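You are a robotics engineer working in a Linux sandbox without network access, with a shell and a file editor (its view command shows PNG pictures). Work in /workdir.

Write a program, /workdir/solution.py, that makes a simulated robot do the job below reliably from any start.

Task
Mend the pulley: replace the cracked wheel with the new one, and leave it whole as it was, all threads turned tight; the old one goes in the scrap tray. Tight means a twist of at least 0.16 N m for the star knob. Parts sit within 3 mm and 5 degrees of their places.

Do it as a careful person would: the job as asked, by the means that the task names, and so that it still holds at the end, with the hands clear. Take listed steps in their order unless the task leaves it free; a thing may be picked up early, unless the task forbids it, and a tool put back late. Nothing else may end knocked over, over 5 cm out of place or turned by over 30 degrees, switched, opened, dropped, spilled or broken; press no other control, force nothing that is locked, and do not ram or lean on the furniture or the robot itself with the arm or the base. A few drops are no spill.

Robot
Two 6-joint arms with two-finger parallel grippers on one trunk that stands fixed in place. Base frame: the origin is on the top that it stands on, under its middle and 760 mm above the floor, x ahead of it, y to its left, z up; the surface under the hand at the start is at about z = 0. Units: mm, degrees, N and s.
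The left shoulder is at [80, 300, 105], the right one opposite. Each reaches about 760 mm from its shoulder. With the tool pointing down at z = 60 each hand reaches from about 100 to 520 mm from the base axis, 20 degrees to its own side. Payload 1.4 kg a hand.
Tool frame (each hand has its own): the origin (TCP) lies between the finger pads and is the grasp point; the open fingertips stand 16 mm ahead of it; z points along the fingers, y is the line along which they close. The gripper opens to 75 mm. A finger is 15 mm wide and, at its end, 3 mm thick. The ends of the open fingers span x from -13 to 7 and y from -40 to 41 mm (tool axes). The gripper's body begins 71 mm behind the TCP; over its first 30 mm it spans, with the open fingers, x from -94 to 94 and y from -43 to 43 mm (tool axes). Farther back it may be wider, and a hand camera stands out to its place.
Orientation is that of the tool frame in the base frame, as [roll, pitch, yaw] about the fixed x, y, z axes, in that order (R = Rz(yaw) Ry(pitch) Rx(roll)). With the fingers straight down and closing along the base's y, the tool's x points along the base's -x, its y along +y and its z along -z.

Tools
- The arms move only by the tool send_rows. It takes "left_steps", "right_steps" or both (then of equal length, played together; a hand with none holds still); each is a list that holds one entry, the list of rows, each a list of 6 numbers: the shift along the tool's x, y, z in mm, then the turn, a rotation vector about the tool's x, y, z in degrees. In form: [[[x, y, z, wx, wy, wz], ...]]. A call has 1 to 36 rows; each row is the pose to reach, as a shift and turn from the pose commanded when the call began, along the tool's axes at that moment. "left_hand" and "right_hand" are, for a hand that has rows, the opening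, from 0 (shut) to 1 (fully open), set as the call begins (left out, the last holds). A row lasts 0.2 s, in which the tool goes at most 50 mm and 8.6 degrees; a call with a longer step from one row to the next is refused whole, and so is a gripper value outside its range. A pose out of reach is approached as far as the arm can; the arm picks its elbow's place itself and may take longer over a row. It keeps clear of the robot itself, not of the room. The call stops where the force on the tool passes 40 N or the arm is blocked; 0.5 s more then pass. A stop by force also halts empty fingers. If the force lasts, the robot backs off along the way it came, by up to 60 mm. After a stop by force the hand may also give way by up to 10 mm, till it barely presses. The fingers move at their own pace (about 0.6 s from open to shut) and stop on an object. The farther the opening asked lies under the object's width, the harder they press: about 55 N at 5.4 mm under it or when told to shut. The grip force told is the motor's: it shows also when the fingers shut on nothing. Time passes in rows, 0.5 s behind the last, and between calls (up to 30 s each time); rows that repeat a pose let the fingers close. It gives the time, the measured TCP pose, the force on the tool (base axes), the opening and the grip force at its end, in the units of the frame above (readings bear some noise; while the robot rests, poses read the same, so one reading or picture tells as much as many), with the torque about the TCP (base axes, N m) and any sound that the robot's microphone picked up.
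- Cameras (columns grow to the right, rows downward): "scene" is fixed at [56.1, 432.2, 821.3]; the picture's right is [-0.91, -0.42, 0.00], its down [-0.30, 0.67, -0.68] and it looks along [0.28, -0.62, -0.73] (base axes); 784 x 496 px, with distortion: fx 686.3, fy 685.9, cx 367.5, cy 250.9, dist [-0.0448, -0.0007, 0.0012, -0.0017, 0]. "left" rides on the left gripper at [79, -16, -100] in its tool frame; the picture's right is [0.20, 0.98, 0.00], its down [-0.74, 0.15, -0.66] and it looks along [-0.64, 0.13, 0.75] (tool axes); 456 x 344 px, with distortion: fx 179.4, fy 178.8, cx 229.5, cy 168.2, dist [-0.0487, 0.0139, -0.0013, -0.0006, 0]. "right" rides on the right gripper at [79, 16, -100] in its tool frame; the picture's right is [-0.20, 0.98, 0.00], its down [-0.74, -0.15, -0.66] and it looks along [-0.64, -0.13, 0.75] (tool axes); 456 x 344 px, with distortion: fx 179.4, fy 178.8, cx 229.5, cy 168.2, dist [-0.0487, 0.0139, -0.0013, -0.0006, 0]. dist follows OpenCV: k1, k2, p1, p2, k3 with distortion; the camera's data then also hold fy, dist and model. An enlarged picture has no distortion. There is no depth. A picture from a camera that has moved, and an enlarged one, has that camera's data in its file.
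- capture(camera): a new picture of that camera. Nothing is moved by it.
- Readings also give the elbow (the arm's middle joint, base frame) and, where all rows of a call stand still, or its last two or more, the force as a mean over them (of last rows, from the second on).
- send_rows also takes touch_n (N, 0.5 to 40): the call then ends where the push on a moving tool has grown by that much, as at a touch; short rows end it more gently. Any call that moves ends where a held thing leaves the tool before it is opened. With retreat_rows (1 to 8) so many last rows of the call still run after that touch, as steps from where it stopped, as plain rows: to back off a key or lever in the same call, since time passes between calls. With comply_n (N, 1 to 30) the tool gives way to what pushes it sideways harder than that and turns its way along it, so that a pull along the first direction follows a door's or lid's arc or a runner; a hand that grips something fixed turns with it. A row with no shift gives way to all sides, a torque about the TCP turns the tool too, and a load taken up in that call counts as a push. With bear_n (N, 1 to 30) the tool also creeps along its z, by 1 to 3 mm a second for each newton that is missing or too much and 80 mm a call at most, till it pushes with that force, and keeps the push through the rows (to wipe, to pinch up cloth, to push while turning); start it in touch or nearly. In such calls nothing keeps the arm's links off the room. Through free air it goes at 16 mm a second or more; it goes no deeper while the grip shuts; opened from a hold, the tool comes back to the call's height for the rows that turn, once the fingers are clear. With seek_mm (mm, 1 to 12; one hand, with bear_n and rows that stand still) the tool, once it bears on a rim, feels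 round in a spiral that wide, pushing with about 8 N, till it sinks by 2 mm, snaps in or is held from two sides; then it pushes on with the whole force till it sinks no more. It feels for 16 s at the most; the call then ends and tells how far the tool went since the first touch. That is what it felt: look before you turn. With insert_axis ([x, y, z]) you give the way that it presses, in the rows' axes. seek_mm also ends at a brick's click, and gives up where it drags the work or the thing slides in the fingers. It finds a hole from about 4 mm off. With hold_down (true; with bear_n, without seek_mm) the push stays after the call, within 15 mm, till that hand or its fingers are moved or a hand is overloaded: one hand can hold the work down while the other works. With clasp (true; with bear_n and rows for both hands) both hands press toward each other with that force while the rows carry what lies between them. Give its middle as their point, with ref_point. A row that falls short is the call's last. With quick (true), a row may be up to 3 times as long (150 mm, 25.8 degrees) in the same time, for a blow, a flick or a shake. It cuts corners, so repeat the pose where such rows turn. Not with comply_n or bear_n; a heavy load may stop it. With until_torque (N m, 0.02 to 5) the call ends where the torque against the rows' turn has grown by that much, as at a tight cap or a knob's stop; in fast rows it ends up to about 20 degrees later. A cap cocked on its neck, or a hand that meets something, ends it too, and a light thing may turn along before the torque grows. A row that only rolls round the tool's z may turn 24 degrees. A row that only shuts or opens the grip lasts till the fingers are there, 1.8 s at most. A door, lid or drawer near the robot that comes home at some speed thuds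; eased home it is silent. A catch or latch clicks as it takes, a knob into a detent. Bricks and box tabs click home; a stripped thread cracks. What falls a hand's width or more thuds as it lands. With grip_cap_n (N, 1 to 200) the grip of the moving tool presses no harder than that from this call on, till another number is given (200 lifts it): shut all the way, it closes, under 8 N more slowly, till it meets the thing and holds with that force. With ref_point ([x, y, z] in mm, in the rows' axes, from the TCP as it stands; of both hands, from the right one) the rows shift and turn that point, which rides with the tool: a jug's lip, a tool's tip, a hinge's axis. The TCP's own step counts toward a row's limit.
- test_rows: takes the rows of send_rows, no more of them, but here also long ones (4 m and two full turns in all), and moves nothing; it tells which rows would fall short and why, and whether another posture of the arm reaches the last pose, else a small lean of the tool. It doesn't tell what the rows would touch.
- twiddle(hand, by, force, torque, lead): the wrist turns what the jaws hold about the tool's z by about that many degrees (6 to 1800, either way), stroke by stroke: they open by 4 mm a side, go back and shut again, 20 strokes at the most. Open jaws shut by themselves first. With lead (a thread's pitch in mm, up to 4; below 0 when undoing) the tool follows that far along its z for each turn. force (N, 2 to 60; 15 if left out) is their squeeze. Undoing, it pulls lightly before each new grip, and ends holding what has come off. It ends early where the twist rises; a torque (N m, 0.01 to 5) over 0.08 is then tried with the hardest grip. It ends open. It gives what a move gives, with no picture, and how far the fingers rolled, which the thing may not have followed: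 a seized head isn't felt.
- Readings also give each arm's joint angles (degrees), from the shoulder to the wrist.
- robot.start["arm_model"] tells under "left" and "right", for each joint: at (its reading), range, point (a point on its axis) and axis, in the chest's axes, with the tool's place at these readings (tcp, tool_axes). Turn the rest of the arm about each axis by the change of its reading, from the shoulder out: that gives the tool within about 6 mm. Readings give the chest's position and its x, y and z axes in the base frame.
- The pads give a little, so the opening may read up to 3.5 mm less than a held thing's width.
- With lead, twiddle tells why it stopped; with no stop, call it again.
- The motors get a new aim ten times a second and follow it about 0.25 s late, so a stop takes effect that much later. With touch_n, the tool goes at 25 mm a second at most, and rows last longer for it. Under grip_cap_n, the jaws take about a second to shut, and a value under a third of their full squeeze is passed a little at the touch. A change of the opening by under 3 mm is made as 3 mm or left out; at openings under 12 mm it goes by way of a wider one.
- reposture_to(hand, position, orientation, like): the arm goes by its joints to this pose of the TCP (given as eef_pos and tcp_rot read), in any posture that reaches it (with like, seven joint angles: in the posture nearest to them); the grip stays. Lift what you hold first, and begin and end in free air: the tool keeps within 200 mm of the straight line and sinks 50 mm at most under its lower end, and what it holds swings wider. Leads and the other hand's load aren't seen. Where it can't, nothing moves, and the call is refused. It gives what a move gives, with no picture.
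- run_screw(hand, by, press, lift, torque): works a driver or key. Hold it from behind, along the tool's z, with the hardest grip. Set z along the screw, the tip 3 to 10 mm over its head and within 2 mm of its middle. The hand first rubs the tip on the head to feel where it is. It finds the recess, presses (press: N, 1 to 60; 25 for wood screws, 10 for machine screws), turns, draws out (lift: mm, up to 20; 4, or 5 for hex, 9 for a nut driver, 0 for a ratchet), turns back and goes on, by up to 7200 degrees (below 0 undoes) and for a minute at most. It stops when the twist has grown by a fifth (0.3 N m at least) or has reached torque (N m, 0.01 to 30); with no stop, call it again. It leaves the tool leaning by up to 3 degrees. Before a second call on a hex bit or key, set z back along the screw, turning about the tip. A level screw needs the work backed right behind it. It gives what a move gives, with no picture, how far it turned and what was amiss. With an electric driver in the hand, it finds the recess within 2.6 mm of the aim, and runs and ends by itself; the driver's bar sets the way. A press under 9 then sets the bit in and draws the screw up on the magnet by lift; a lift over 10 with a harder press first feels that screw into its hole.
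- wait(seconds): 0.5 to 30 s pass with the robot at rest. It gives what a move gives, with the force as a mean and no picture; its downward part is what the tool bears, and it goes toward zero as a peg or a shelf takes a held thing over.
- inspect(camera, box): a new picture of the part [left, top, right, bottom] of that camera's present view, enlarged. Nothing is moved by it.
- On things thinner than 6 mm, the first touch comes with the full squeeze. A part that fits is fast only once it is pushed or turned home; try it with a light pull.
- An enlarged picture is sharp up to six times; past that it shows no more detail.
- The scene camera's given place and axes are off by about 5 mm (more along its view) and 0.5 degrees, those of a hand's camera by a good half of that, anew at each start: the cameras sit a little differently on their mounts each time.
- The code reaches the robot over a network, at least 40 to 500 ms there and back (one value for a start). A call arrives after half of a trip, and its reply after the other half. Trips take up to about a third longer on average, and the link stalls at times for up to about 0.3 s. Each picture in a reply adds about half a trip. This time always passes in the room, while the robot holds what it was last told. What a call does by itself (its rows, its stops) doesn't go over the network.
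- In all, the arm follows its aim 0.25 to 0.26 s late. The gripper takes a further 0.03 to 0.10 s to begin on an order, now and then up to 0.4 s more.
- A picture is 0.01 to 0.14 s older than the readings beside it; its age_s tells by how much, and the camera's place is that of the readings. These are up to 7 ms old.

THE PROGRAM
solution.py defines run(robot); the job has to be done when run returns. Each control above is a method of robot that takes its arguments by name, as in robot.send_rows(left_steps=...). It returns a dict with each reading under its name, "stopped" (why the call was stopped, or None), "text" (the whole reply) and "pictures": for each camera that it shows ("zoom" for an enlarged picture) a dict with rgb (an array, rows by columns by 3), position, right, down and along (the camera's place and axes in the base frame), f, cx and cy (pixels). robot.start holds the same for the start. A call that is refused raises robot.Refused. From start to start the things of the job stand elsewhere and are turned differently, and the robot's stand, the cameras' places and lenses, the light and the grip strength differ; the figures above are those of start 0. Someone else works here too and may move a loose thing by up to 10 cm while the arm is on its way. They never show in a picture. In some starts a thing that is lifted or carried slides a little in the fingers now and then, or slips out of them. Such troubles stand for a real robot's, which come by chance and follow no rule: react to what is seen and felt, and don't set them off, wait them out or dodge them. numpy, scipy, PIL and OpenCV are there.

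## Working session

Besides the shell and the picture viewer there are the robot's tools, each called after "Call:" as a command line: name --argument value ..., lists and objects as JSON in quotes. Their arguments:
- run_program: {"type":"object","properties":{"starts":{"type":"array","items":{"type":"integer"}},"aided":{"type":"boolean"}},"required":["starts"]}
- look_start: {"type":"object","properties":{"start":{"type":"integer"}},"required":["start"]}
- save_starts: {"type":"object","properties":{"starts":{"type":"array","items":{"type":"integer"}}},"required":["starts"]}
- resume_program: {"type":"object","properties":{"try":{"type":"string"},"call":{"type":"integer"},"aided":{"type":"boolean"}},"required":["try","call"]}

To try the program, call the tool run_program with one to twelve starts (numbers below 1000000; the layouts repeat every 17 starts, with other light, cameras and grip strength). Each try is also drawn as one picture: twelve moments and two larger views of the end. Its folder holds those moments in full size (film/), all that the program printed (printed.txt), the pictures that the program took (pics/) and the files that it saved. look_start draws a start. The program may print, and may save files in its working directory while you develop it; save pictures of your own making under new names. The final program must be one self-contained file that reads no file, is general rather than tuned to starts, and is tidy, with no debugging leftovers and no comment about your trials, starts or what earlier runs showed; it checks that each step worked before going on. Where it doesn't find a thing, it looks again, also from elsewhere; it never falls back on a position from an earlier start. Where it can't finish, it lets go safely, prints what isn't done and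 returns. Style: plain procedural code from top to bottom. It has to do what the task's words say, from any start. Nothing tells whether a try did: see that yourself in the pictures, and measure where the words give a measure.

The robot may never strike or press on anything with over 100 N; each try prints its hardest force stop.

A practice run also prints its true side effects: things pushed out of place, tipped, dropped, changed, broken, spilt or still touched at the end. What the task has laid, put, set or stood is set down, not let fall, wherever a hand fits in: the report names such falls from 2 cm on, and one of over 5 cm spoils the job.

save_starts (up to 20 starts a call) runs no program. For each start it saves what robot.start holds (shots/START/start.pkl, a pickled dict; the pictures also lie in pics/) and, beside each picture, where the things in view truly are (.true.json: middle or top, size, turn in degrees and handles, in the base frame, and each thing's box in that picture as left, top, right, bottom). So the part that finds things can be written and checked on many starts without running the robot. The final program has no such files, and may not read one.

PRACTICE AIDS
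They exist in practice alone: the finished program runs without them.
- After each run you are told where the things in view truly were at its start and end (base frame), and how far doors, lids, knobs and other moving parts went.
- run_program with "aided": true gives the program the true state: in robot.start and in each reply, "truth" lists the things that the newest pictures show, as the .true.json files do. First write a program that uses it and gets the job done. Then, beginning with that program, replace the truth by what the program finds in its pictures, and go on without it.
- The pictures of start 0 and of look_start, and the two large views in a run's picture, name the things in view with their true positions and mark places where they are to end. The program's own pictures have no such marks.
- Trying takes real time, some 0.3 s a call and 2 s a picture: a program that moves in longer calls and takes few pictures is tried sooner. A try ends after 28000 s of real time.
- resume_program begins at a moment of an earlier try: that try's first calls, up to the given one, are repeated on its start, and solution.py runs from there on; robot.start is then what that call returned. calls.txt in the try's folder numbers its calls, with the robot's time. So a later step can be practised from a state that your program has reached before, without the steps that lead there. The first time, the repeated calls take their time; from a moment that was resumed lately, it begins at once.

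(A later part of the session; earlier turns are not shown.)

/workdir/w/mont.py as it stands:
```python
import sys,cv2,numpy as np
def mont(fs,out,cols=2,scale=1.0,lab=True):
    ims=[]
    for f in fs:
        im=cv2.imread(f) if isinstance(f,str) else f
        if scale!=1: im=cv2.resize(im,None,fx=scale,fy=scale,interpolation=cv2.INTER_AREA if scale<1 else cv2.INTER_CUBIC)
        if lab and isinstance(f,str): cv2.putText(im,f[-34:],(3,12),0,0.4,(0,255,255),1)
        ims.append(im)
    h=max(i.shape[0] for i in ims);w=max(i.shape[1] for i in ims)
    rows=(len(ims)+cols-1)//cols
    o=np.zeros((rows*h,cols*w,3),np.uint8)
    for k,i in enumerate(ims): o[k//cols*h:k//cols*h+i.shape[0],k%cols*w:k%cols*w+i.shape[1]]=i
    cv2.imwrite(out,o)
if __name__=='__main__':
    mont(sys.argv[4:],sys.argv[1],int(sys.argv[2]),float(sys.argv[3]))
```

View /workdir/w/b.png

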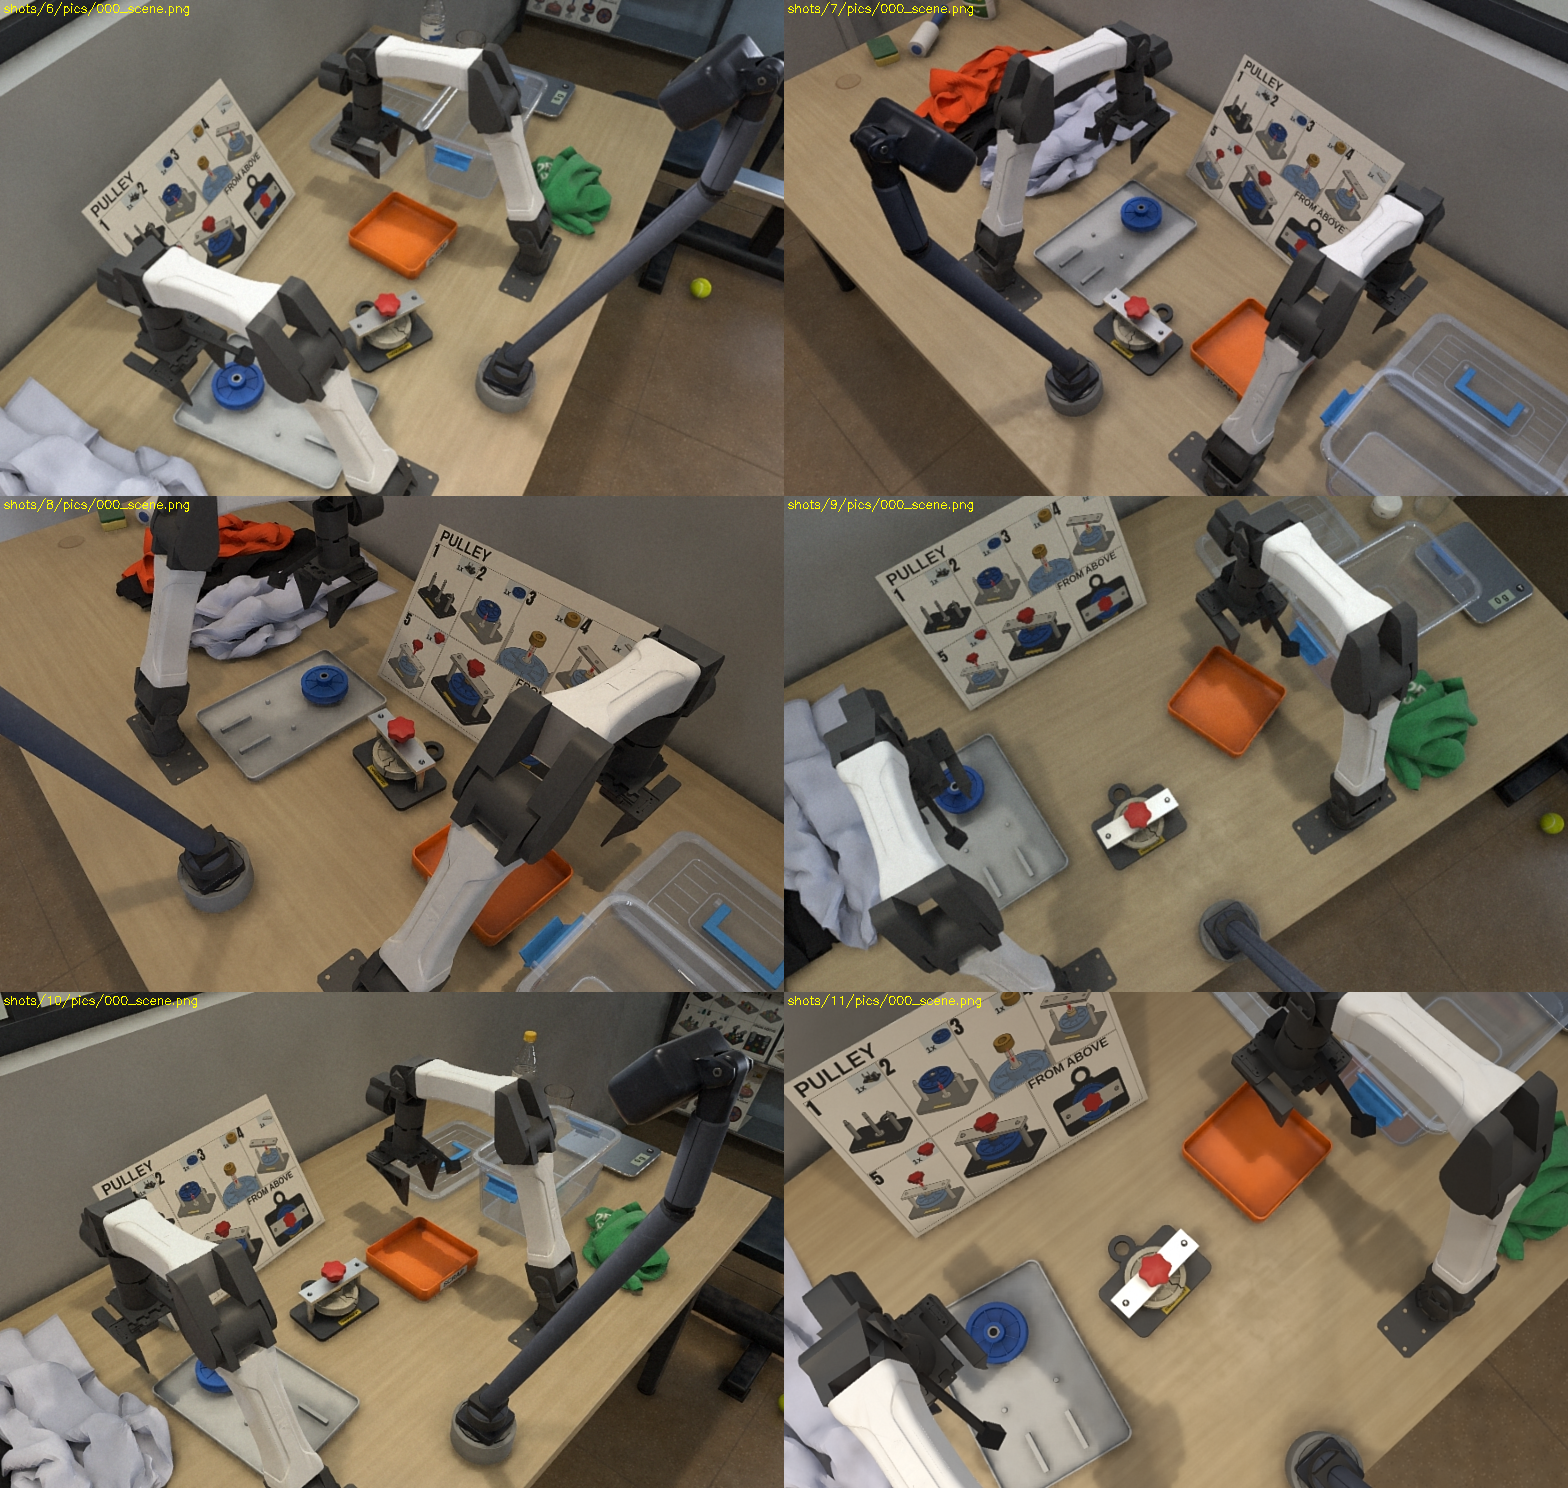

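```bash
cd /workdir; ls runs/002_start4 runs/002_start4/pics; cat runs/002_start4/calls.txt; cut -c1-900 runs/002_start4/printed.txt | grep -v "^\[{" | cut -c1-700 | sed -n '1,4p;10,75p'
```

```text
runs/002_start4:
calls.txt
film
film.png
pics
printed.txt
solution.py

runs/002_start4/pics:
000_left.json
000_left.png
000_right.json
000_right.png
000_scene.json
000_scene.png
001_zoom.json
001_zoom.png
002_zoom.json
002_zoom.png
003_zoom.json
003_zoom.png
004_zoom.json
004_zoom.png
005_zoom.json
005_zoom.png
006_zoom.json
006_zoom.png
007_zoom.json
007_zoom.png
008_zoom.json
008_zoom.png
009_left.json
009_left.png
010_zoom.json
010_zoom.png
1 0.1 s inspect
2 0.3 s inspect
3 0.6 s inspect
4 0.8 s inspect
5 1.0 s inspect
6 1.2 s inspect
7 1.4 s inspect
8 1.7 s inspect
9 1.9 s capture
10 2.1 s inspect
11 3.2 s send_rows
12 4.9 s wait
13 5.0 s test_rows
<class 'list'> dict_keys(['stopped', 'text', 't', 'left_eef_pos', 'left_tcp_rot', 'left_ft_force', 'left_torque', 'left_finger_gap', 'left_grasp_force', 'left_joint angles', 'left_elbow', 'right_eef_pos', 'right_tcp_rot', 'right_ft_force', 'right_torque', 'right_finger_gap', 'right_grasp_force', 'right_joint angles', 'right_elbow', 'chest position', 'chest axes', 'truth', 'pictures', 'arm_model'])
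{'position': array([ 18.5, -93.6, 925.1]), 'right': array([ 0.3526, -0.9358,  0.    ]), 'down': array([-0.8628, -0.3251, -0.3871]), 'along': array([ 0.3623,  0.1365, -0.922 ]), 'f': 1349.3, 'cx': 125.0, 'cy': 534.3, 'age_s': 0.041, 'rgb': (501, 784, 3)} dict_keys(['stopped', 'text', '2.09 times; it has an f, cx and cy of its own', 'truth', 'pictures']) 2.09 times; it has an f, cx and cy of its own
{'position': array([ 18.5, -93.6, 925.1]), 'right': array([ 0.3526, -0.9358,  0.    ]), 'down': array([-0.8628, -0.3251, -0.3871]), 'along': array([ 0.3623,  0.1365, -0.922 ]), 'f': 2882.1, 'cx': 154.5, 'cy': 1131.1, 'age_s': 0.028, 'rgb': (501, 784, 3)} dict_keys(['stopped', 'text', '4.46 times; it has an f, cx and cy of its own', 'truth', 'pictures']) 4.46 times; it has an f, cx and cy of its own
{'position': array([ 18.5, -93.6, 925.1]), 'right': array([ 0.3526, -0.9358,  0.    ]), 'down': array([-0.8628, -0.3251, -0.3871]), 'along': array([ 0.3623,  0.1365, -0.922 ]), 'f': 2864.0, 'cx': -471.5, 'cy': 949.7, 'age_s': 0.048, 'rgb': (501, 784, 3)} dict_keys(['stopped', 'text', '4.43 times; it has an f, cx and cy of its own', 'truth', 'pictures']) 4.43 times; it has an f, cx and cy of its own
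dict_keys(['stopped', 'text', 'taken', 'truth', 'pictures']) taken
{'position': array([319.9, 279.8, 224.5]), 'right': array([-0.2102,  0.9776, -0.0116]), 'down': array([0.732 , 0.1653, 0.6609]), 'along': array([ 0.648 ,  0.1305, -0.7504]), 'f': 344.1, 'cx': 458.7, 'cy': 337.0, 'age_s': 0.047, 'rgb': (347, 456, 3)} dict_keys(['stopped', 'text', '1.92 times; it has an f, cx and cy of its own', 'truth', 'pictures']) 1.92 times; it has an f, cx and cy of its own
dict_keys(['stopped', 'text', 't', 'left_eef_pos', 'left_tcp_rot', 'left_ft_force', 'left_torque', 'left_finger_gap', 'left_grasp_force', 'left_joint angles', 'left_elbow', 'left hand out of reach, approached as far as the arm can', 'right_eef_pos', 'right_tcp_rot', 'right_ft_force', 'right_torque', 'right_finger_gap', 'right_grasp_force', 'right_joint angles', 'right_elbow', "left joints allow a turn about the tool's z of", 'chest position', 'chest axes', 'truth', 'pictures']) t: 3.2
left_eef_pos: [401.8, 295.9, 156.1]
left_tcp_rot: [-179.4, 1.4, -179.6]
left_ft_force: [-3.4, 0.1, -1.2]
left_torque: [-0.03, -0.04, 0.0]
left_finger_gap: 74.9
left_grasp_force: 0.1
left_joint angles: [0.3, 25.5, 0.0, 66.0, 87.2, 89.4, 0.7]
left_elbow: [193.9, 298.9, 343.0]
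left hand out of reach, approached as far as the arm can: row 2 (row 2: joint 4 at its end (1 is at the shoulder); short by 10.0 mm and 0.0 degrees)
right_eef_pos: [400.0, -296.3, 130.8]
right_tcp_rot: [179.5, 0.5, 179.5]
right_ft_force: [0.2, 0.4, 0.4]
right_torque: [0.02, 0.01, -0.01]
right_finger_gap: 74.9
right_grasp_force: 0.0
right_joint angles: [0.3, 24.9, 0.0, 72.8, 81.8, 89.5, 0.8]
right_elbow: [191.1, -299.2, 344.8]
left joints allow a turn about the tool's z of: [120.0, -120.0]
chest position: [-0.1, 0.0, 105.0]
chest axes: [[1.0, 0.0, 0.0], [0.0, 1.0, 0.0], [0.0, 0.0, 1.0]] dict_keys([])
dict_keys(['stopped', 'text', 't', 'left_eef_pos', 'left_tcp_rot', 'left_ft_force', 'left_mean force', 'left_torque', 'left_finger_gap', 'left_grasp_force', 'left_joint angles', 'left_elbow', 'right_eef_pos', 'right_tcp_rot', 'right_ft_force', 'right_mean force', 'right_torque', 'right_finger_gap', 'right_grasp_force', 'right_joint angles', 'right_elbow', 'chest position', 'chest axes', 'truth', 'pictures']) t: 4.9
left_eef_pos: [399.8, 295.8, 156.5]
left_tcp_rot: [-179.4, 0.9, -179.6]
left_ft_force: [-3.1, 0.9, -2.3]
left_mean force: [-3.16, -0.06, -1.69]
left_torque: [-0.01, -0.05, 0.0]
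left_finger_gap: 74.9
left_grasp_force: 0.1
left_joint angles: [0.3, 25.5, 0.0, 65.9, 87.7, 89.4, 0.7]
left_elbow: [193.9, 298.9, 343.0]
right_eef_pos: [400.0, -296.3, 130.8]
right_tcp_rot: [179.5, 0.5, 179.5]
right_ft_force: [0.1, -0.3, 0.2]
right_mean force: [-0.1, 0.05, 0.16]
right_torque: [-0.01, -0.03, 0.01]
right_finger_gap: 74.9
right_grasp_force: 0.1
right_joint angles: [0.3, 24.9, 0.0, 72.8, 81.8, 89.5, 0.8]
right_elbow: [191.1, -299.2, 344.8]
chest position: [-0.1, 0.0, 105.0]
chest axes: [[1.0, 0.0, 0.0], [0.0, 1.0, 0.0], [0.0, 0.0, 1.0]] dict_keys([])
{'stopped': None, 'text': 'left hand would fall short: row 1, 2 (row 1: joint 4 at its end (1 is at the shoulder); short by 162.0 mm and 0.0 degrees; no clear posture reaches the last pose from here)', 'left hand would fall short': 'row 1, 2 (row 1: joint 4 at its end (1 is at the shoulder); short by 162.0 mm and 0.0 degrees; no clear posture reaches the last pose from here)', 'truth': [{'name': 'pulley block', 'centre': [389.0, -43.0, 48.0], 'size': [152.0, 139.0, 96.0], 'yaw': -104.0, 'tilt': 0, 'foot_top_z': [0.0, 96.0]}, {'name': 'new wheel', 'centre': [396.0, 225.0, 26.0], 'size': [88.0, 86.0, 44.0], 'yaw': -81.0, 'tilt': 0, 'foot_top_z': [4.0, 48.0]}, {'name': 'pulley cover', 'centre':
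['Refused', '__class__', '__delattr__', '__dict__', '__dir__', '__doc__', '__eq__', '__firstlineno__', '__format__', '__ge__', '__getattr__', '__getattribute__', '__getstate__', '__gt__', '__hash__', '__init__', '__init_subclass__', '__le__', '__lt__', '__module__', '__ne__', '__new__', '__reduce__', '__reduce_ex__', '__repr__', '__setattr__', '__sizeof__', '__static_attributes__', '__str__', '__subclasshook__', '__weakref__', '_answer', '_n', 'start']
```

```bash
cd /workdir; python3 w/mont.py w/a.png 2 1 runs/002_start4/pics/00{2,3,4,5,7,8}_zoom.png
```

```text
(no output)
```

View /workdir/w/a.png

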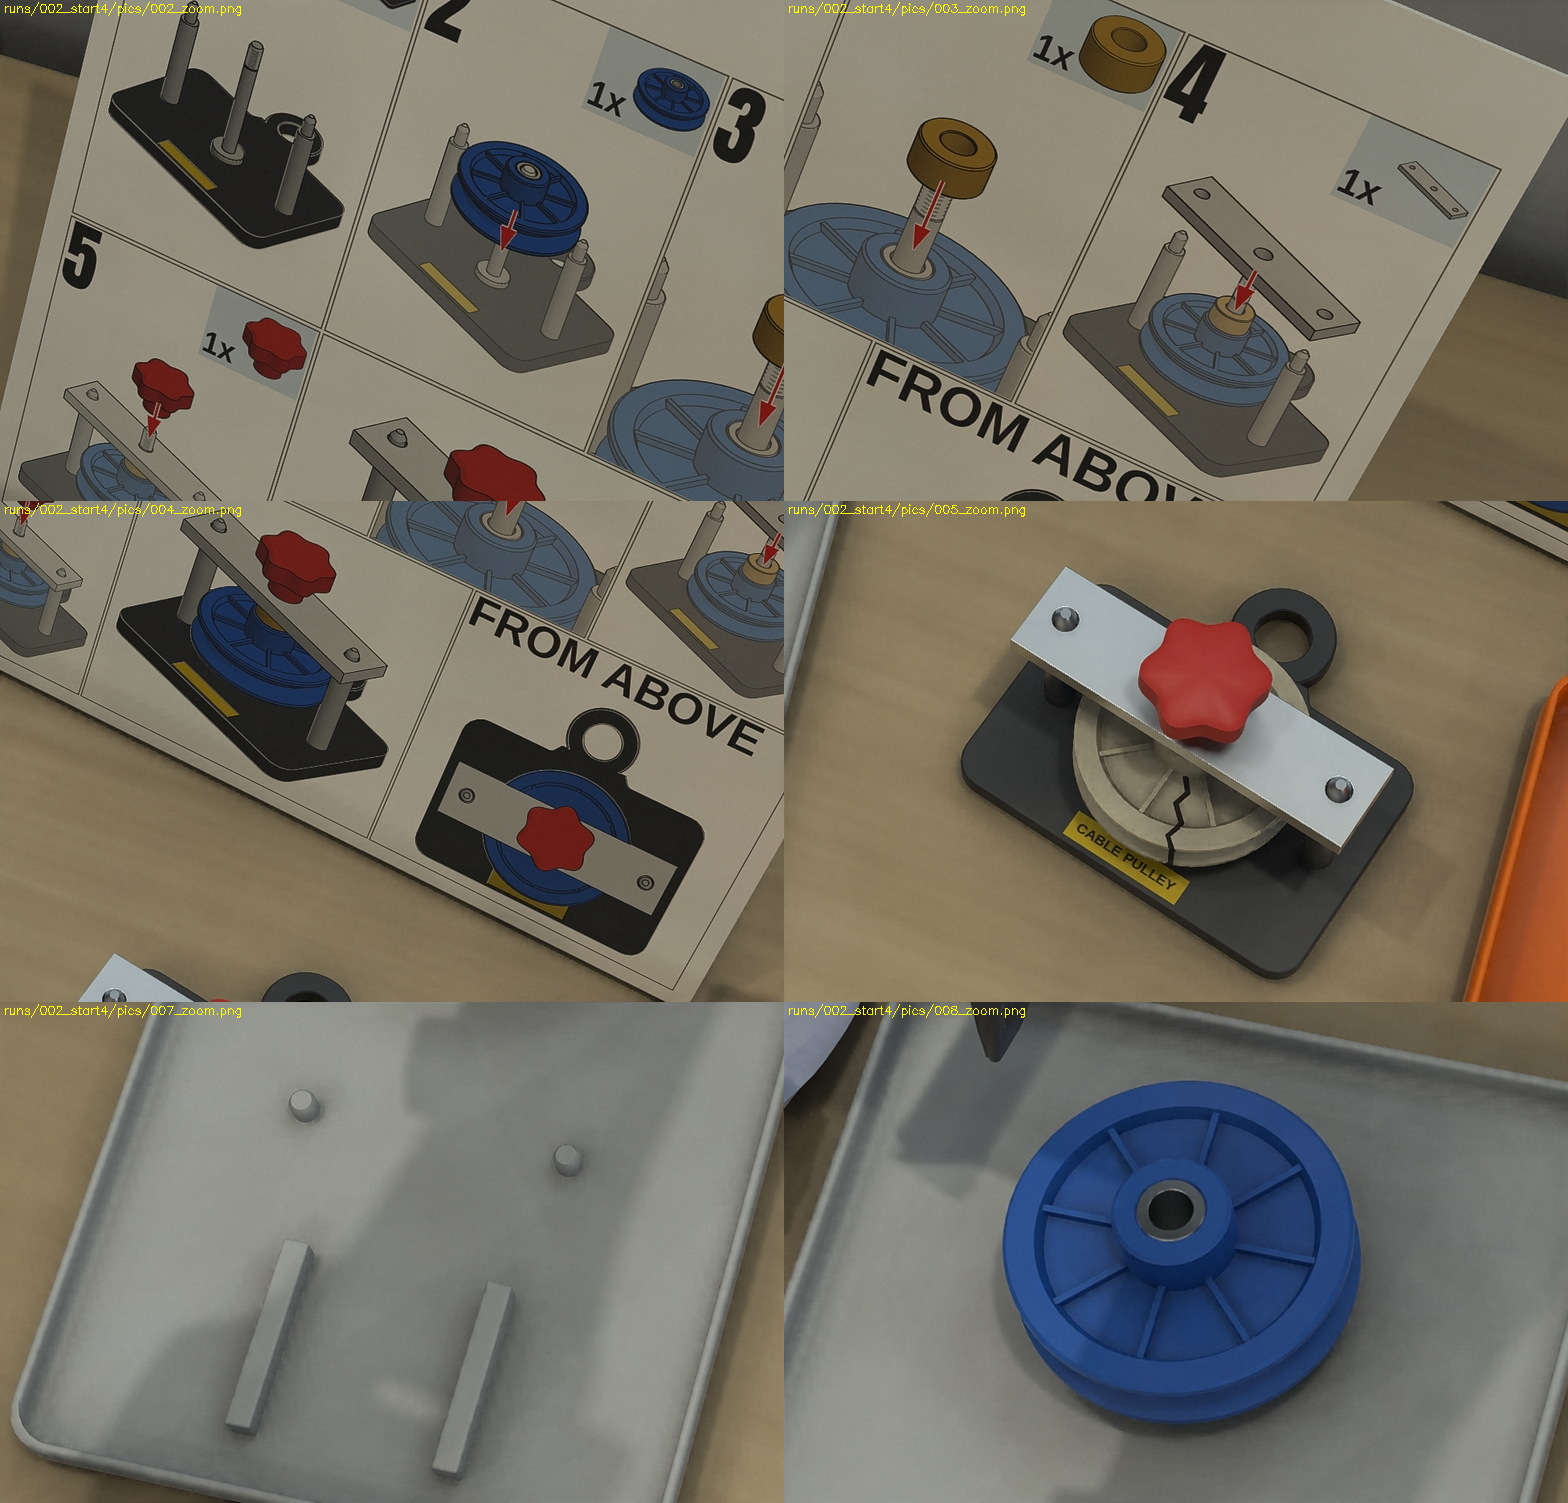

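```bash
cd /workdir; cat > w/kin.py <<'E'
import numpy as np
from scipy.spatial.transform import Rotation as Rot
def rv(v): return Rot.from_rotvec(np.radians(v)).as_matrix()
def rvec(R): return np.degrees(Rot.from_matrix(R).as_rotvec())
def rpy(a): return Rot.from_euler('xyz',a,degrees=True).as_matrix()
def pose(R,p):
    T=np.eye(4);T[:3,:3]=R;T[:3,3]=p;return T
inv=np.linalg.inv
J=[0,1,3,4,5,6]
def model(start,h):
    m=start['arm_model'][h];c=np.array(start['chest position'])
    return dict(at=np.array(m['at'])[J],rng=np.array(m['range'])[J],pt=np.array(m['point'])[J]+c,ax=np.array([a/np.linalg.norm(a) for a in np.array(m['axis'])[J]]),T=pose(Rot.from_matrix(np.array(m['tool_axes']).T).as_matrix(),np.array(m['tcp'])+c))
def fk(m,q,jac=False):
    T=np.eye(4);A=[];P=[]
    for i in range(6):
        A.append(T[:3,:3]@m['ax'][i]);P.append(T[:3,:3]@m['pt'][i]+T[:3,3])
        R=rv(m['ax'][i]*(q[i]-m['at'][i]))
        T=T@pose(R,m['pt'][i]-R@m['pt'][i])
    T=T@m['T']
    if not jac: return T
    Jm=np.array([np.r_[np.cross(a,T[:3,3]-p)*np.pi/180,a] for a,p in zip(A,P)]).T
    return T,Jm
def ik(m,T,q=None):
    if q is None:
        q=m['at'].copy()
        d=T[:3,3]-m['pt'][0]; az=np.degrees(np.arctan2(d[1],d[0])); q[0]=az*m['ax'][0][2]
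        yaw=np.degrees(np.arctan2(-T[1,0],-T[0,0])); q[5]=((yaw-az+180)%360-180)*m['ax'][5][2]
    q=np.array(q,float)
    for _ in range(40):
        F,Jm=fk(m,q,True)
        e=np.r_[T[:3,3]-F[:3,3],rvec(T[:3,:3]@F[:3,:3].T)]
        if np.abs(e).max()<0.02: return q
        dq=np.linalg.solve(Jm.T@Jm+1e-3*np.eye(6),Jm.T@e)
        q+=dq*min(1,20/np.abs(dq).max())
    return None
def margin(m,q):
    if q is None: return -99
    return min((q-m['rng'][:,0]).min(),(m['rng'][:,1]-q).min())
DOWN=np.diag([-1.,1,-1])
def tool(p,yaw,lean=0,side=0):
    return pose(rv([0,0,yaw])@rv([0,-lean,0])@rv([side,0,0])@DOWN,p)
E
cat > w/t1.py <<'E'
import pickle,sys;sys.path.insert(0,'w')
from kin import *
st=pickle.load(open('shots/4/start.pkl','rb'))
m=model(st,'left')
print(fk(m,[0.3, 25.5, 65.9, 87.7, 89.4, 0.7]).round(2))
print(tool([0,0,0],0,20)[:3,2])
for z in (20,50,95,115,140,170):
  for lean in (0,5,10,15,20,30):
    o=[]
    for yaw in (0,30,60,90,110):
        ok=[r for r in range(150,700,5) if margin(m,ik(m,tool([60+r,300,z],yaw,lean)))>2]
        o.append((min(ok),max(ok)) if ok else None)
    print(z,lean,o)
E
time python3 w/t1.py
```

```text
[[-1.0000e+00 -1.0000e-02  2.0000e-02  3.9969e+02]
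 [-1.0000e-02  1.0000e+00 -1.0000e-02  2.9592e+02]
 [-2.0000e-02 -1.0000e-02 -1.0000e+00  1.5643e+02]
 [ 0.0000e+00  0.0000e+00  0.0000e+00  1.0000e+00]]
[ 0.34202014  0.         -0.93969262]
20 0 [(150, 460), (150, 465), (150, 480), (150, 505), (150, 520)]
20 5 [(150, 485), (150, 490), (150, 495), (150, 505), (150, 510)]
20 10 [(150, 505), (150, 505), (150, 505), (150, 505), (150, 500)]
20 15 [(150, 530), (150, 525), (150, 520), (150, 500), (150, 485)]
20 20 [(150, 550), (150, 545), (150, 530), (150, 500), (180, 470)]
20 30 [(150, 595), (150, 585), (150, 550), (150, 495), None]
50 0 [(150, 445), (150, 450), (150, 465), (150, 485), (150, 500)]
50 5 [(150, 470), (150, 475), (150, 480), (150, 485), (150, 490)]
50 10 [(150, 495), (150, 495), (150, 495), (150, 485), (150, 480)]
50 15 [(150, 520), (150, 515), (150, 505), (150, 485), (150, 465)]
50 20 [(150, 540), (150, 535), (150, 520), (150, 480), (180, 445)]
50 30 [(150, 585), (150, 575), (150, 540), (150, 475), None]
95 0 [(150, 410), (150, 415), (150, 430), (150, 450), (150, 465)]
95 5 [(150, 440), (150, 445), (150, 445), (150, 450), (150, 450)]
95 10 [(150, 470), (150, 470), (150, 465), (150, 450), (150, 435)]
95 15 [(150, 495), (150, 495), (150, 480), (150, 445), (150, 415)]
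95 20 [(150, 520), (150, 515), (150, 495), (150, 445), (180, 390)]
95 30 [(150, 565), (150, 555), (150, 520), (150, 430), None]
115 0 [(150, 385), (150, 390), (150, 405), (150, 425), (150, 440)]
115 5 [(150, 425), (150, 425), (150, 425), (150, 425), (150, 425)]
115 10 [(150, 455), (150, 455), (150, 445), (150, 425), (150, 405)]
115 15 [(150, 485), (150, 480), (150, 460), (150, 420), (150, 380)]
115 20 [(150, 510), (150, 505), (150, 480), (150, 415), (180, 350)]
115 30 [(150, 555), (150, 545), (150, 505), (160, 400), None]
140 0 [(150, 345), (150, 350), (150, 365), (150, 390), (155, 405)]
140 5 [(150, 395), (150, 395), (150, 390), (150, 385), (165, 380)]
140 10 [(150, 430), (150, 430), (150, 415), (150, 385), (185, 350)]
140 15 [(150, 465), (150, 460), (150, 435), (155, 380), (225, 305)]
140 20 [(150, 495), (150, 485), (150, 455), (170, 375), None]
140 30 [(150, 545), (150, 530), (150, 490), (220, 345), None]
170 0 [(200, 250), (205, 255), (215, 270), (240, 290), (255, 305)]
170 5 [(150, 340), (150, 335), (180, 325), (245, 280), None]
170 10 [(150, 395), (150, 385), (160, 360), None, None]
170 15 [(150, 435), (150, 425), (155, 390), None, None]
170 20 [(150, 470), (150, 460), (150, 415), None, None]
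170 30 [(150, 525), (150, 510), (155, 455), None, None]
real	2m27.931s
user	2m27.753s
sys	0m0.164s
```

```bash
cd /workdir; cat > w/kin.py <<'E'
import numpy as np
from scipy.spatial.transform import Rotation as Rot
def rv(v):
    v=np.radians(v);a=np.sqrt(v@v)
    if a<1e-12: return np.eye(3)
    x,y,z=v/a;K=np.array([[0,-z,y],[z,0,-x],[-y,x,0]])
    return np.eye(3)+np.sin(a)*K+(1-np.cos(a))*K@K
def rvec(R): return np.degrees(Rot.from_matrix(R).as_rotvec())
def rpy(a): return Rot.from_euler('xyz',a,degrees=True).as_matrix()
def pose(R,p):
    T=np.eye(4);T[:3,:3]=R;T[:3,3]=p;return T
inv=np.linalg.inv
J=[0,1,3,4,5,6]
def model(start,h):
    m=start['arm_model'][h];c=np.array(start['chest position'])
    return dict(at=np.array(m['at'])[J],rng=np.array(m['range'])[J],pt=np.array(m['point'])[J]+c,ax=np.array([a/np.linalg.norm(a) for a in np.array(m['axis'])[J]]),T=pose(Rot.from_matrix(np.array(m['tool_axes']).T).as_matrix(),np.array(m['tcp'])+c))
def fk(m,q,jac=False):
    T=np.eye(4);A=[];P=[]
    for i in range(6):
        A.append(T[:3,:3]@m['ax'][i]);P.append(T[:3,:3]@m['pt'][i]+T[:3,3])
        R=rv(m['ax'][i]*(q[i]-m['at'][i]))
        T=T@pose(R,m['pt'][i]-R@m['pt'][i])
    T=T@m['T']
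    if not jac: return T
    A=np.array(A);P=np.array(P)
    return T,np.vstack([np.cross(A,T[:3,3]-P).T*np.pi/180,A.T])
def ik(m,T,q=None):
    if q is None:
        q=m['at'].copy()
        d=T[:3,3]-m['pt'][0]; az=np.degrees(np.arctan2(d[1],d[0])); q[0]=az*m['ax'][0][2]
        yaw=np.degrees(np.arctan2(-T[1,0],-T[0,0])); q[5]=((yaw-az+180)%360-180)*m['ax'][5][2]
    q=np.array(q,float)
    for _ in range(15):
        F,Jm=fk(m,q,True)
        e=np.r_[T[:3,3]-F[:3,3],rvec(T[:3,:3]@F[:3,:3].T)]
        if np.abs(e).max()<0.02: return q
        dq=np.linalg.solve(Jm.T@Jm+1e-3*np.eye(6),Jm.T@e)
        q+=dq*min(1,20/np.abs(dq).max())
    return None
def margin(m,q):
    if q is None: return -99
    return min((q-m['rng'][:,0]).min(),(m['rng'][:,1]-q).min())
DOWN=np.diag([-1.,1,-1])
def tool(p,yaw,lean=0,side=0):
    return pose(rv([0,0,yaw])@rv([0,-lean,0])@rv([side,0,0])@DOWN,p)
def untool(T):
    R=T[:3,:3]@DOWN
    y,l,s=Rot.from_matrix(R).as_euler('ZYX',degrees=True)
    return np.r_[T[:3,3],y,-l,s]
E
cat > w/lib.py <<'E'
import pickle,numpy as np
from kin import *
np.set_printoptions(precision=2,suppress=True,linewidth=200)
S={}
LOG=[]
def init(robot):
    S['robot']=robot;S['r']=robot.start
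    st=robot.start
    S['cmd']={h:meas(h) for h in('left','right')}
    if 'arm_model' in st: S['m']={h:model(st,h) for h in('left','right')}
    S['truth']={}
    note(st)
def note(r):
    if 'left_eef_pos' in r: S['r']=r
    for t in r.get('truth',[]):
        if 'centre' in t: S['truth'][t['name']]=t
def meas(h): return pose(rpy(S['r'][h+'_tcp_rot']),S['r'][h+'_eef_pos'])
def show(h,tag=''):
    r=S['r']
    extra=[l for l in r['text'].split('\n') if not l.startswith(('left_','right_','t:','chest','left joints allow','right joints allow'))]
    print(f"{tag} t={r['t']} m",untool(meas(h)).round(1),'m-c',(untool(meas(h))-untool(S['cmd'][h])).round(1),'F',r.get(h+'_mean force',r[h+'_ft_force']),'T',r[h+'_torque'],'g',r[h+'_finger_gap'],r[h+'_grasp_force'],extra or '')
def send(h,Ts,grip=None,**kw):
    C=S['cmd'][h];rows=[]
    for T in Ts:
        D=inv(C)@T;rows.append([float(x) for x in np.r_[D[:3,3],rvec(D[:3,:3])]])
    kw[h+'_steps']=[rows]
    if grip is not None: kw[h+'_hand']=grip
    r=S['robot'].send_rows(**kw);note(r)
    S['cmd'][h]=Ts[-1]
    return r
def line(A,B,mm=30,deg=7):
    w=rvec(B[:3,:3]@A[:3,:3].T);d=B[:3,3]-A[:3,3]
    n=int(max(1,np.ceil(np.linalg.norm(d)/mm),np.ceil(np.linalg.norm(w)/deg)))
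    return [pose(rv(w*k/n)@A[:3,:3],A[:3,3]+d*k/n) for k in range(1,n+1)]
def move(h,T,mm=30,deg=7,hold=0,grip=None,**kw):
    Ts=line(S['cmd'][h],T,mm,deg)+[T]*hold
    while Ts:
        r=send(h,Ts[:36],grip,**kw);Ts=Ts[36:]
        if r['stopped']: break
    return r
def shift(T,d):
    T=T.copy();T[:3,3]+=d;return T
def wait(s=0.5):
    r=S['robot'].wait(seconds=s);note(r);return r
def proj(p,X):
    d=np.array(X,float)-p['position'];z=d@p['along']
    return np.stack([p['cx']+p['f']*(d@p['right'])/z,p['cy']+p['f']*(d@p['down'])/z],-1)
def keep(p,cam,tag):
    LOG.append(dict(pic=p,cam=cam,tag=tag,r={k:v for k,v in S['r'].items() if k not in('pictures','truth')},truth=dict(S['truth'])))
    return p
def cap(cam,tag=''):
    r=S['robot'].capture(camera=cam);note(r);p=r['pictures'][cam];S['full',cam]=p
    return keep(p,cam,tag)
def zoom(cam,X,rad,tag=''):
    p=S['full',cam];u=proj(p,X);z=(np.array(X)-p['position'])@p['along'];s=p['f']*rad/z
    H,W=p['rgb'].shape[:2]
    b=[max(0,u[0]-s*W/H),max(0,u[1]-s),min(W,u[0]+s*W/H),min(H,u[1]+s)]
    r=S['robot'].inspect(camera=cam,box=[int(round(x)) for x in b]);note(r)
    return keep(r['pictures']['zoom'],cam,tag)
def dump(): pickle.dump(LOG,open('log.pkl','wb'))
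def tr(n):
    t=S['truth'][n];return np.array(t['centre']),t['yaw']
E
cat > solution.py <<'E'
import sys,os
sys.path.insert(0,'/workdir/w')
from lib import *
def run(robot):
    print(os.getcwd())
    init(robot)
    c,yaw=tr('star knob');h='right'
    move(h,tool([330,-250,150],30,15));show(h)
    for yw,lean,dx,z in [(45,20,0,150),(90,20,0,150),(0,20,0,150),(45,10,-40,140),(76,0,-90,120),(-14,10,-60,130)]:
        T=tool(np.r_[c[:2],z]+rv([0,0,yw])@[dx,0,0],yw,lean)
        print('margin',margin(S['m'][h],ik(S['m'][h],T)))
        move(h,T);show(h);wait(1);show(h)
        cap(h);zoom(h,[c[0],c[1],55],75);zoom(h,[c[0],c[1],85],35)
    T=tool(np.r_[c[:2],150],45,20);move(h,T);wait(1);show(h,'base')
    for ax in range(3):
        for d in [1,2,3,4,6,5,4,3,2,0]:
            move(h,shift(T,np.eye(3)[ax]*d),hold=1);show(h,f'ax{ax} {d}')
    for k in range(4): wait(2);show(h,'wait')
    dump()
E
```

```text
(no output)
```

Call:
run_program --starts '[4]' --aided true

```text
start 4: the program ran to its end; ended at 77 s after 67 calls; force stops 0; side effects: none; picture: runs/003_start4/film.png
truly, at the start (base frame, mm): pulley block middle [389.0, -43.0, 48.0], turned -104.0 degrees; new wheel middle [396.0, 225.0, 26.0], turned -81.0 degrees; pulley cover middle [370.0, -38.0, 76.0], turned -104.0 degrees; star knob middle [370.0, -38.0, 95.0], turned -104.0 degrees; cracked wheel middle [370.0, -38.0, 38.0], turned -104.0 degrees; scrap tray top [374.0, -246.0, 4.0], turned -87.0 degrees; scrap tray middle [374.0, -246.0, 17.0], turned -87.0 degrees; left pulley parts tray middle [322.0, 214.0, 8.0], turned -81.0 degrees; table box left latch middle [287.0, -427.0, 119.0], turned to 148.0 degrees (shut 0.0, open 150.0); tee shirt middle [486.0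, 460.0, 22.0], its own corners (two of the hem, then the upper outer ends) [[741.0, 346.0, 3.0], [740.0, 509.0, 9.0], [396.0, 555.0, 35.0], [385.0, 353.0, 46.0]], the middle of its top edge [265.0, 464.0, 8.0], 34% lying open; storage box middle [290.0, -600.0, 80.0], turned -89.0 degrees; table box carry handle middle [537.0, -590.0, 18.0], turned to -0.0 degrees (shut 0.0, open 92.0); box lid middle [550.0, -590.0, 7.0], turned -92.0 degrees; cable pulley leaflet middle [630.0, -18.0, 133.0], turned -99.0 degrees; shorts middle [489.0, 659.0, 10.0], its own corners (two of the hem, then the upper outer ends) [[227.0, 756.0, 2.0], [277.0, 525.0, 2.0], [742.0, 588.0, 14.0], [687.0, 786.0, 2.0]], the middle of its top edge [722.0, 670.0, 6.0], 49% lying open
truly, at the end (base frame, mm): pulley block middle [389.0, -43.0, 48.0], turned -104.0 degrees; new wheel middle [396.0, 225.0, 26.0], turned -81.0 degrees; brass spacer middle [370.0, -38.0, 66.0], turned -104.0 degrees; pulley cover middle [370.0, -38.0, 76.0], turned -104.0 degrees; star knob middle [370.0, -38.0, 95.0], turned -104.0 degrees; cracked wheel middle [370.0, -38.0, 38.0], turned -104.0 degrees; left pulley parts tray middle [322.0, 214.0, 8.0], turned -81.0 degrees; tee shirt middle [486.0, 460.0, 22.0], its own corners (two of the hem, then the upper outer ends) [[741.0, 346.0, 3.0], [740.0, 509.0, 9.0], [396.0, 555.0, 35.0], [385.0, 353.0, 46.0]], the middle of its top edge [265.0, 464.0, 8.0], 34% lying open; scrap tray middle [374.0, -246.0, 17.0], turned -87.0 degrees; cable pulley leaflet middle [630.0, -18.0, 133.0], turned -99.0 degrees; shorts middle [489.0, 659.0, 10.0], its own corners (two of the hem, then the upper outer ends) [[227.0, 756.0, 2.0], [277.0, 525.0, 2.0], [742.0, 588.0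, 14.0], [687.0, 786.0, 2.0]], the middle of its top edge [722.0, 670.0, 6.0], 49% lying open; table box left latch middle [287.0, -427.0, 119.0], turned to 148.0 degrees (shut 0.0, open 150.0)
truly, parts that move: table box left latch turns from 0 (shut) to 150 (open) degrees: 148 at the start, 148 to 148 on the way, 148 at the end; table box carry handle turns from 0 (shut) to 92 (open) degrees: -0 at the start, -0 to -0 on the way, -0 at the end
.3 -1.  -0.1  0.3 -0.2 -0.3] F [0.9, 0.3, 0.2] T [0.03, -0.01, -0.01] g 74.9 0.0 
ax1 3 t=53.2 m [370.8 -35.6 150.2  45.2  19.8  -0.3] m-c [ 0.8 -0.6  0.2  0.2 -0.2 -0.3] F [1.3, -0.2, 1.5] T [-0.01, 0.02, -0.01] g 74.9 0.1 
ax1 2 t=54.2 m [369.8 -36.6 148.7  45.2  19.5  -0.3] m-c [-0.2 -0.6 -1.3  0.2 -0.5 -0.3] F [2.0, 2.3, 1.4] T [-0.03, -0.01, -0.03] g 74.9 0.2 
ax1 0 t=55.3 m [369.5 -38.4 147.9  45.   19.3  -0.3] m-c [-0.5 -0.4 -2.1  0.  -0.7 -0.3] F [2.7, 3.1, 1.6] T [-0.01, 0.02, 0.01] g 74.9 0.1 
ax2 1 t=56.3 m [368.8 -39.5 148.   45.   19.3  -0.3] m-c [-1.2 -1.5 -3.   0.  -0.7 -0.3] F [3.0, 2.6, 1.1] T [-0.01, 0.0, -0.03] g 74.9 0.1 
ax2 2 t=57.4 m [369.7 -38.7 149.4  45.   19.6  -0.3] m-c [-0.3 -0.7 -2.6  0.  -0.4 -0.3] F [-0.6, 0.1, -1.2] T [0.0, 0.02, -0.02] g 74.9 0.0 
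ax2 3 t=58.5 m [370.3 -38.6 150.8  45.   19.8  -0.3] m-c [ 0.3 -0.6 -2.2  0.  -0.2 -0.3] F [-0.7, -0.3, -1.5] T [0.0, -0.02, -0.03] g 74.9 0.2 
ax2 4 t=59.5 m [371.  -37.6 152.   45.   20.1  -0.3] m-c [ 1.   0.4 -2.   0.   0.1 -0.3] F [-0.1, -1.8, -0.8] T [0.0, -0.01, -0.02] g 74.9 0.1 
ax2 6 t=60.5 m [371.1 -37.5 154.6  45.   20.2  -0.3] m-c [ 1.1  0.5 -1.4  0.   0.2 -0.3] F [-0.1, 0.3, -0.5] T [0.03, -0.02, -0.04] g 74.9 0.0 
ax2 5 t=61.6 m [371.2 -37.5 154.5  45.   20.2  -0.3] m-c [ 1.2  0.5 -0.5  0.   0.2 -0.3] F [-2.2, 0.0, -0.7] T [0.01, 0.0, 0.01] g 74.9 0.1 
ax2 4 t=62.7 m [370.6 -38.2 153.2  45.   20.   -0.3] m-c [ 0.6 -0.2 -0.8  0.  -0.  -0.3] F [0.5, 0.9, 0.4] T [-0.01, 0.01, 0.01] g 74.9 0.0 
ax2 3 t=63.7 m [370.6 -38.6 152.7  44.9  19.9  -0.3] m-c [ 0.6 -0.6 -0.3 -0.1 -0.1 -0.3] F [0.3, 1.5, 1.4] T [-0.03, 0.03, -0.02] g 74.9 0.2 
ax2 2 t=64.8 m [370.1 -39.2 151.6  44.9  19.7  -0.3] m-c [ 0.1 -1.2 -0.4 -0.1 -0.3 -0.3] F [1.1, 0.5, 0.2] T [-0.03, -0.01, 0.01] g 74.9 0.1 
ax2 0 t=65.8 m [369.  -39.6 149.2  44.9  19.4  -0.3] m-c [-1.  -1.6 -0.8 -0.1 -0.6 -0.3] F [0.6, 0.8, 1.3] T [-0.02, 0.0, -0.02] g 74.9 0.0 
wait t=68.5 m [368.9 -39.3 149.1  45.   19.4  -0.3] m-c [-1.1 -1.3 -0.9  0.  -0.6 -0.3] F [0.77, 0.84, 0.93] T [0.0, 0.01, -0.01] g 74.9 0.1 
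wait t=71.2 m [368.9 -39.3 149.   45.   19.4  -0.3] m-c [-1.1 -1.3 -1.   0.  -0.6 -0.3] F [0.63, 0.66, 0.84] T [-0.06, 0.04, -0.03] g 74.9 0.1 
wait t=73.8 m [368.9 -39.3 148.9  45.   19.4  -0.3] m-c [-1.1 -1.3 -1.1  0.  -0.6 -0.3] F [0.6, 0.56, 0.71] T [-0.03, 0.05, 0.0] g 74.9 0.0 
wait t=76.5 m [368.9 -39.4 148.8  45.   19.4  -0.2] m-c [-1.1 -1.4 -1.2  0.  -0.6 -0.2] F [0.41, 0.55, 0.4] T [-0.01, 0.02, 0.02] g 74.9 0.1
```

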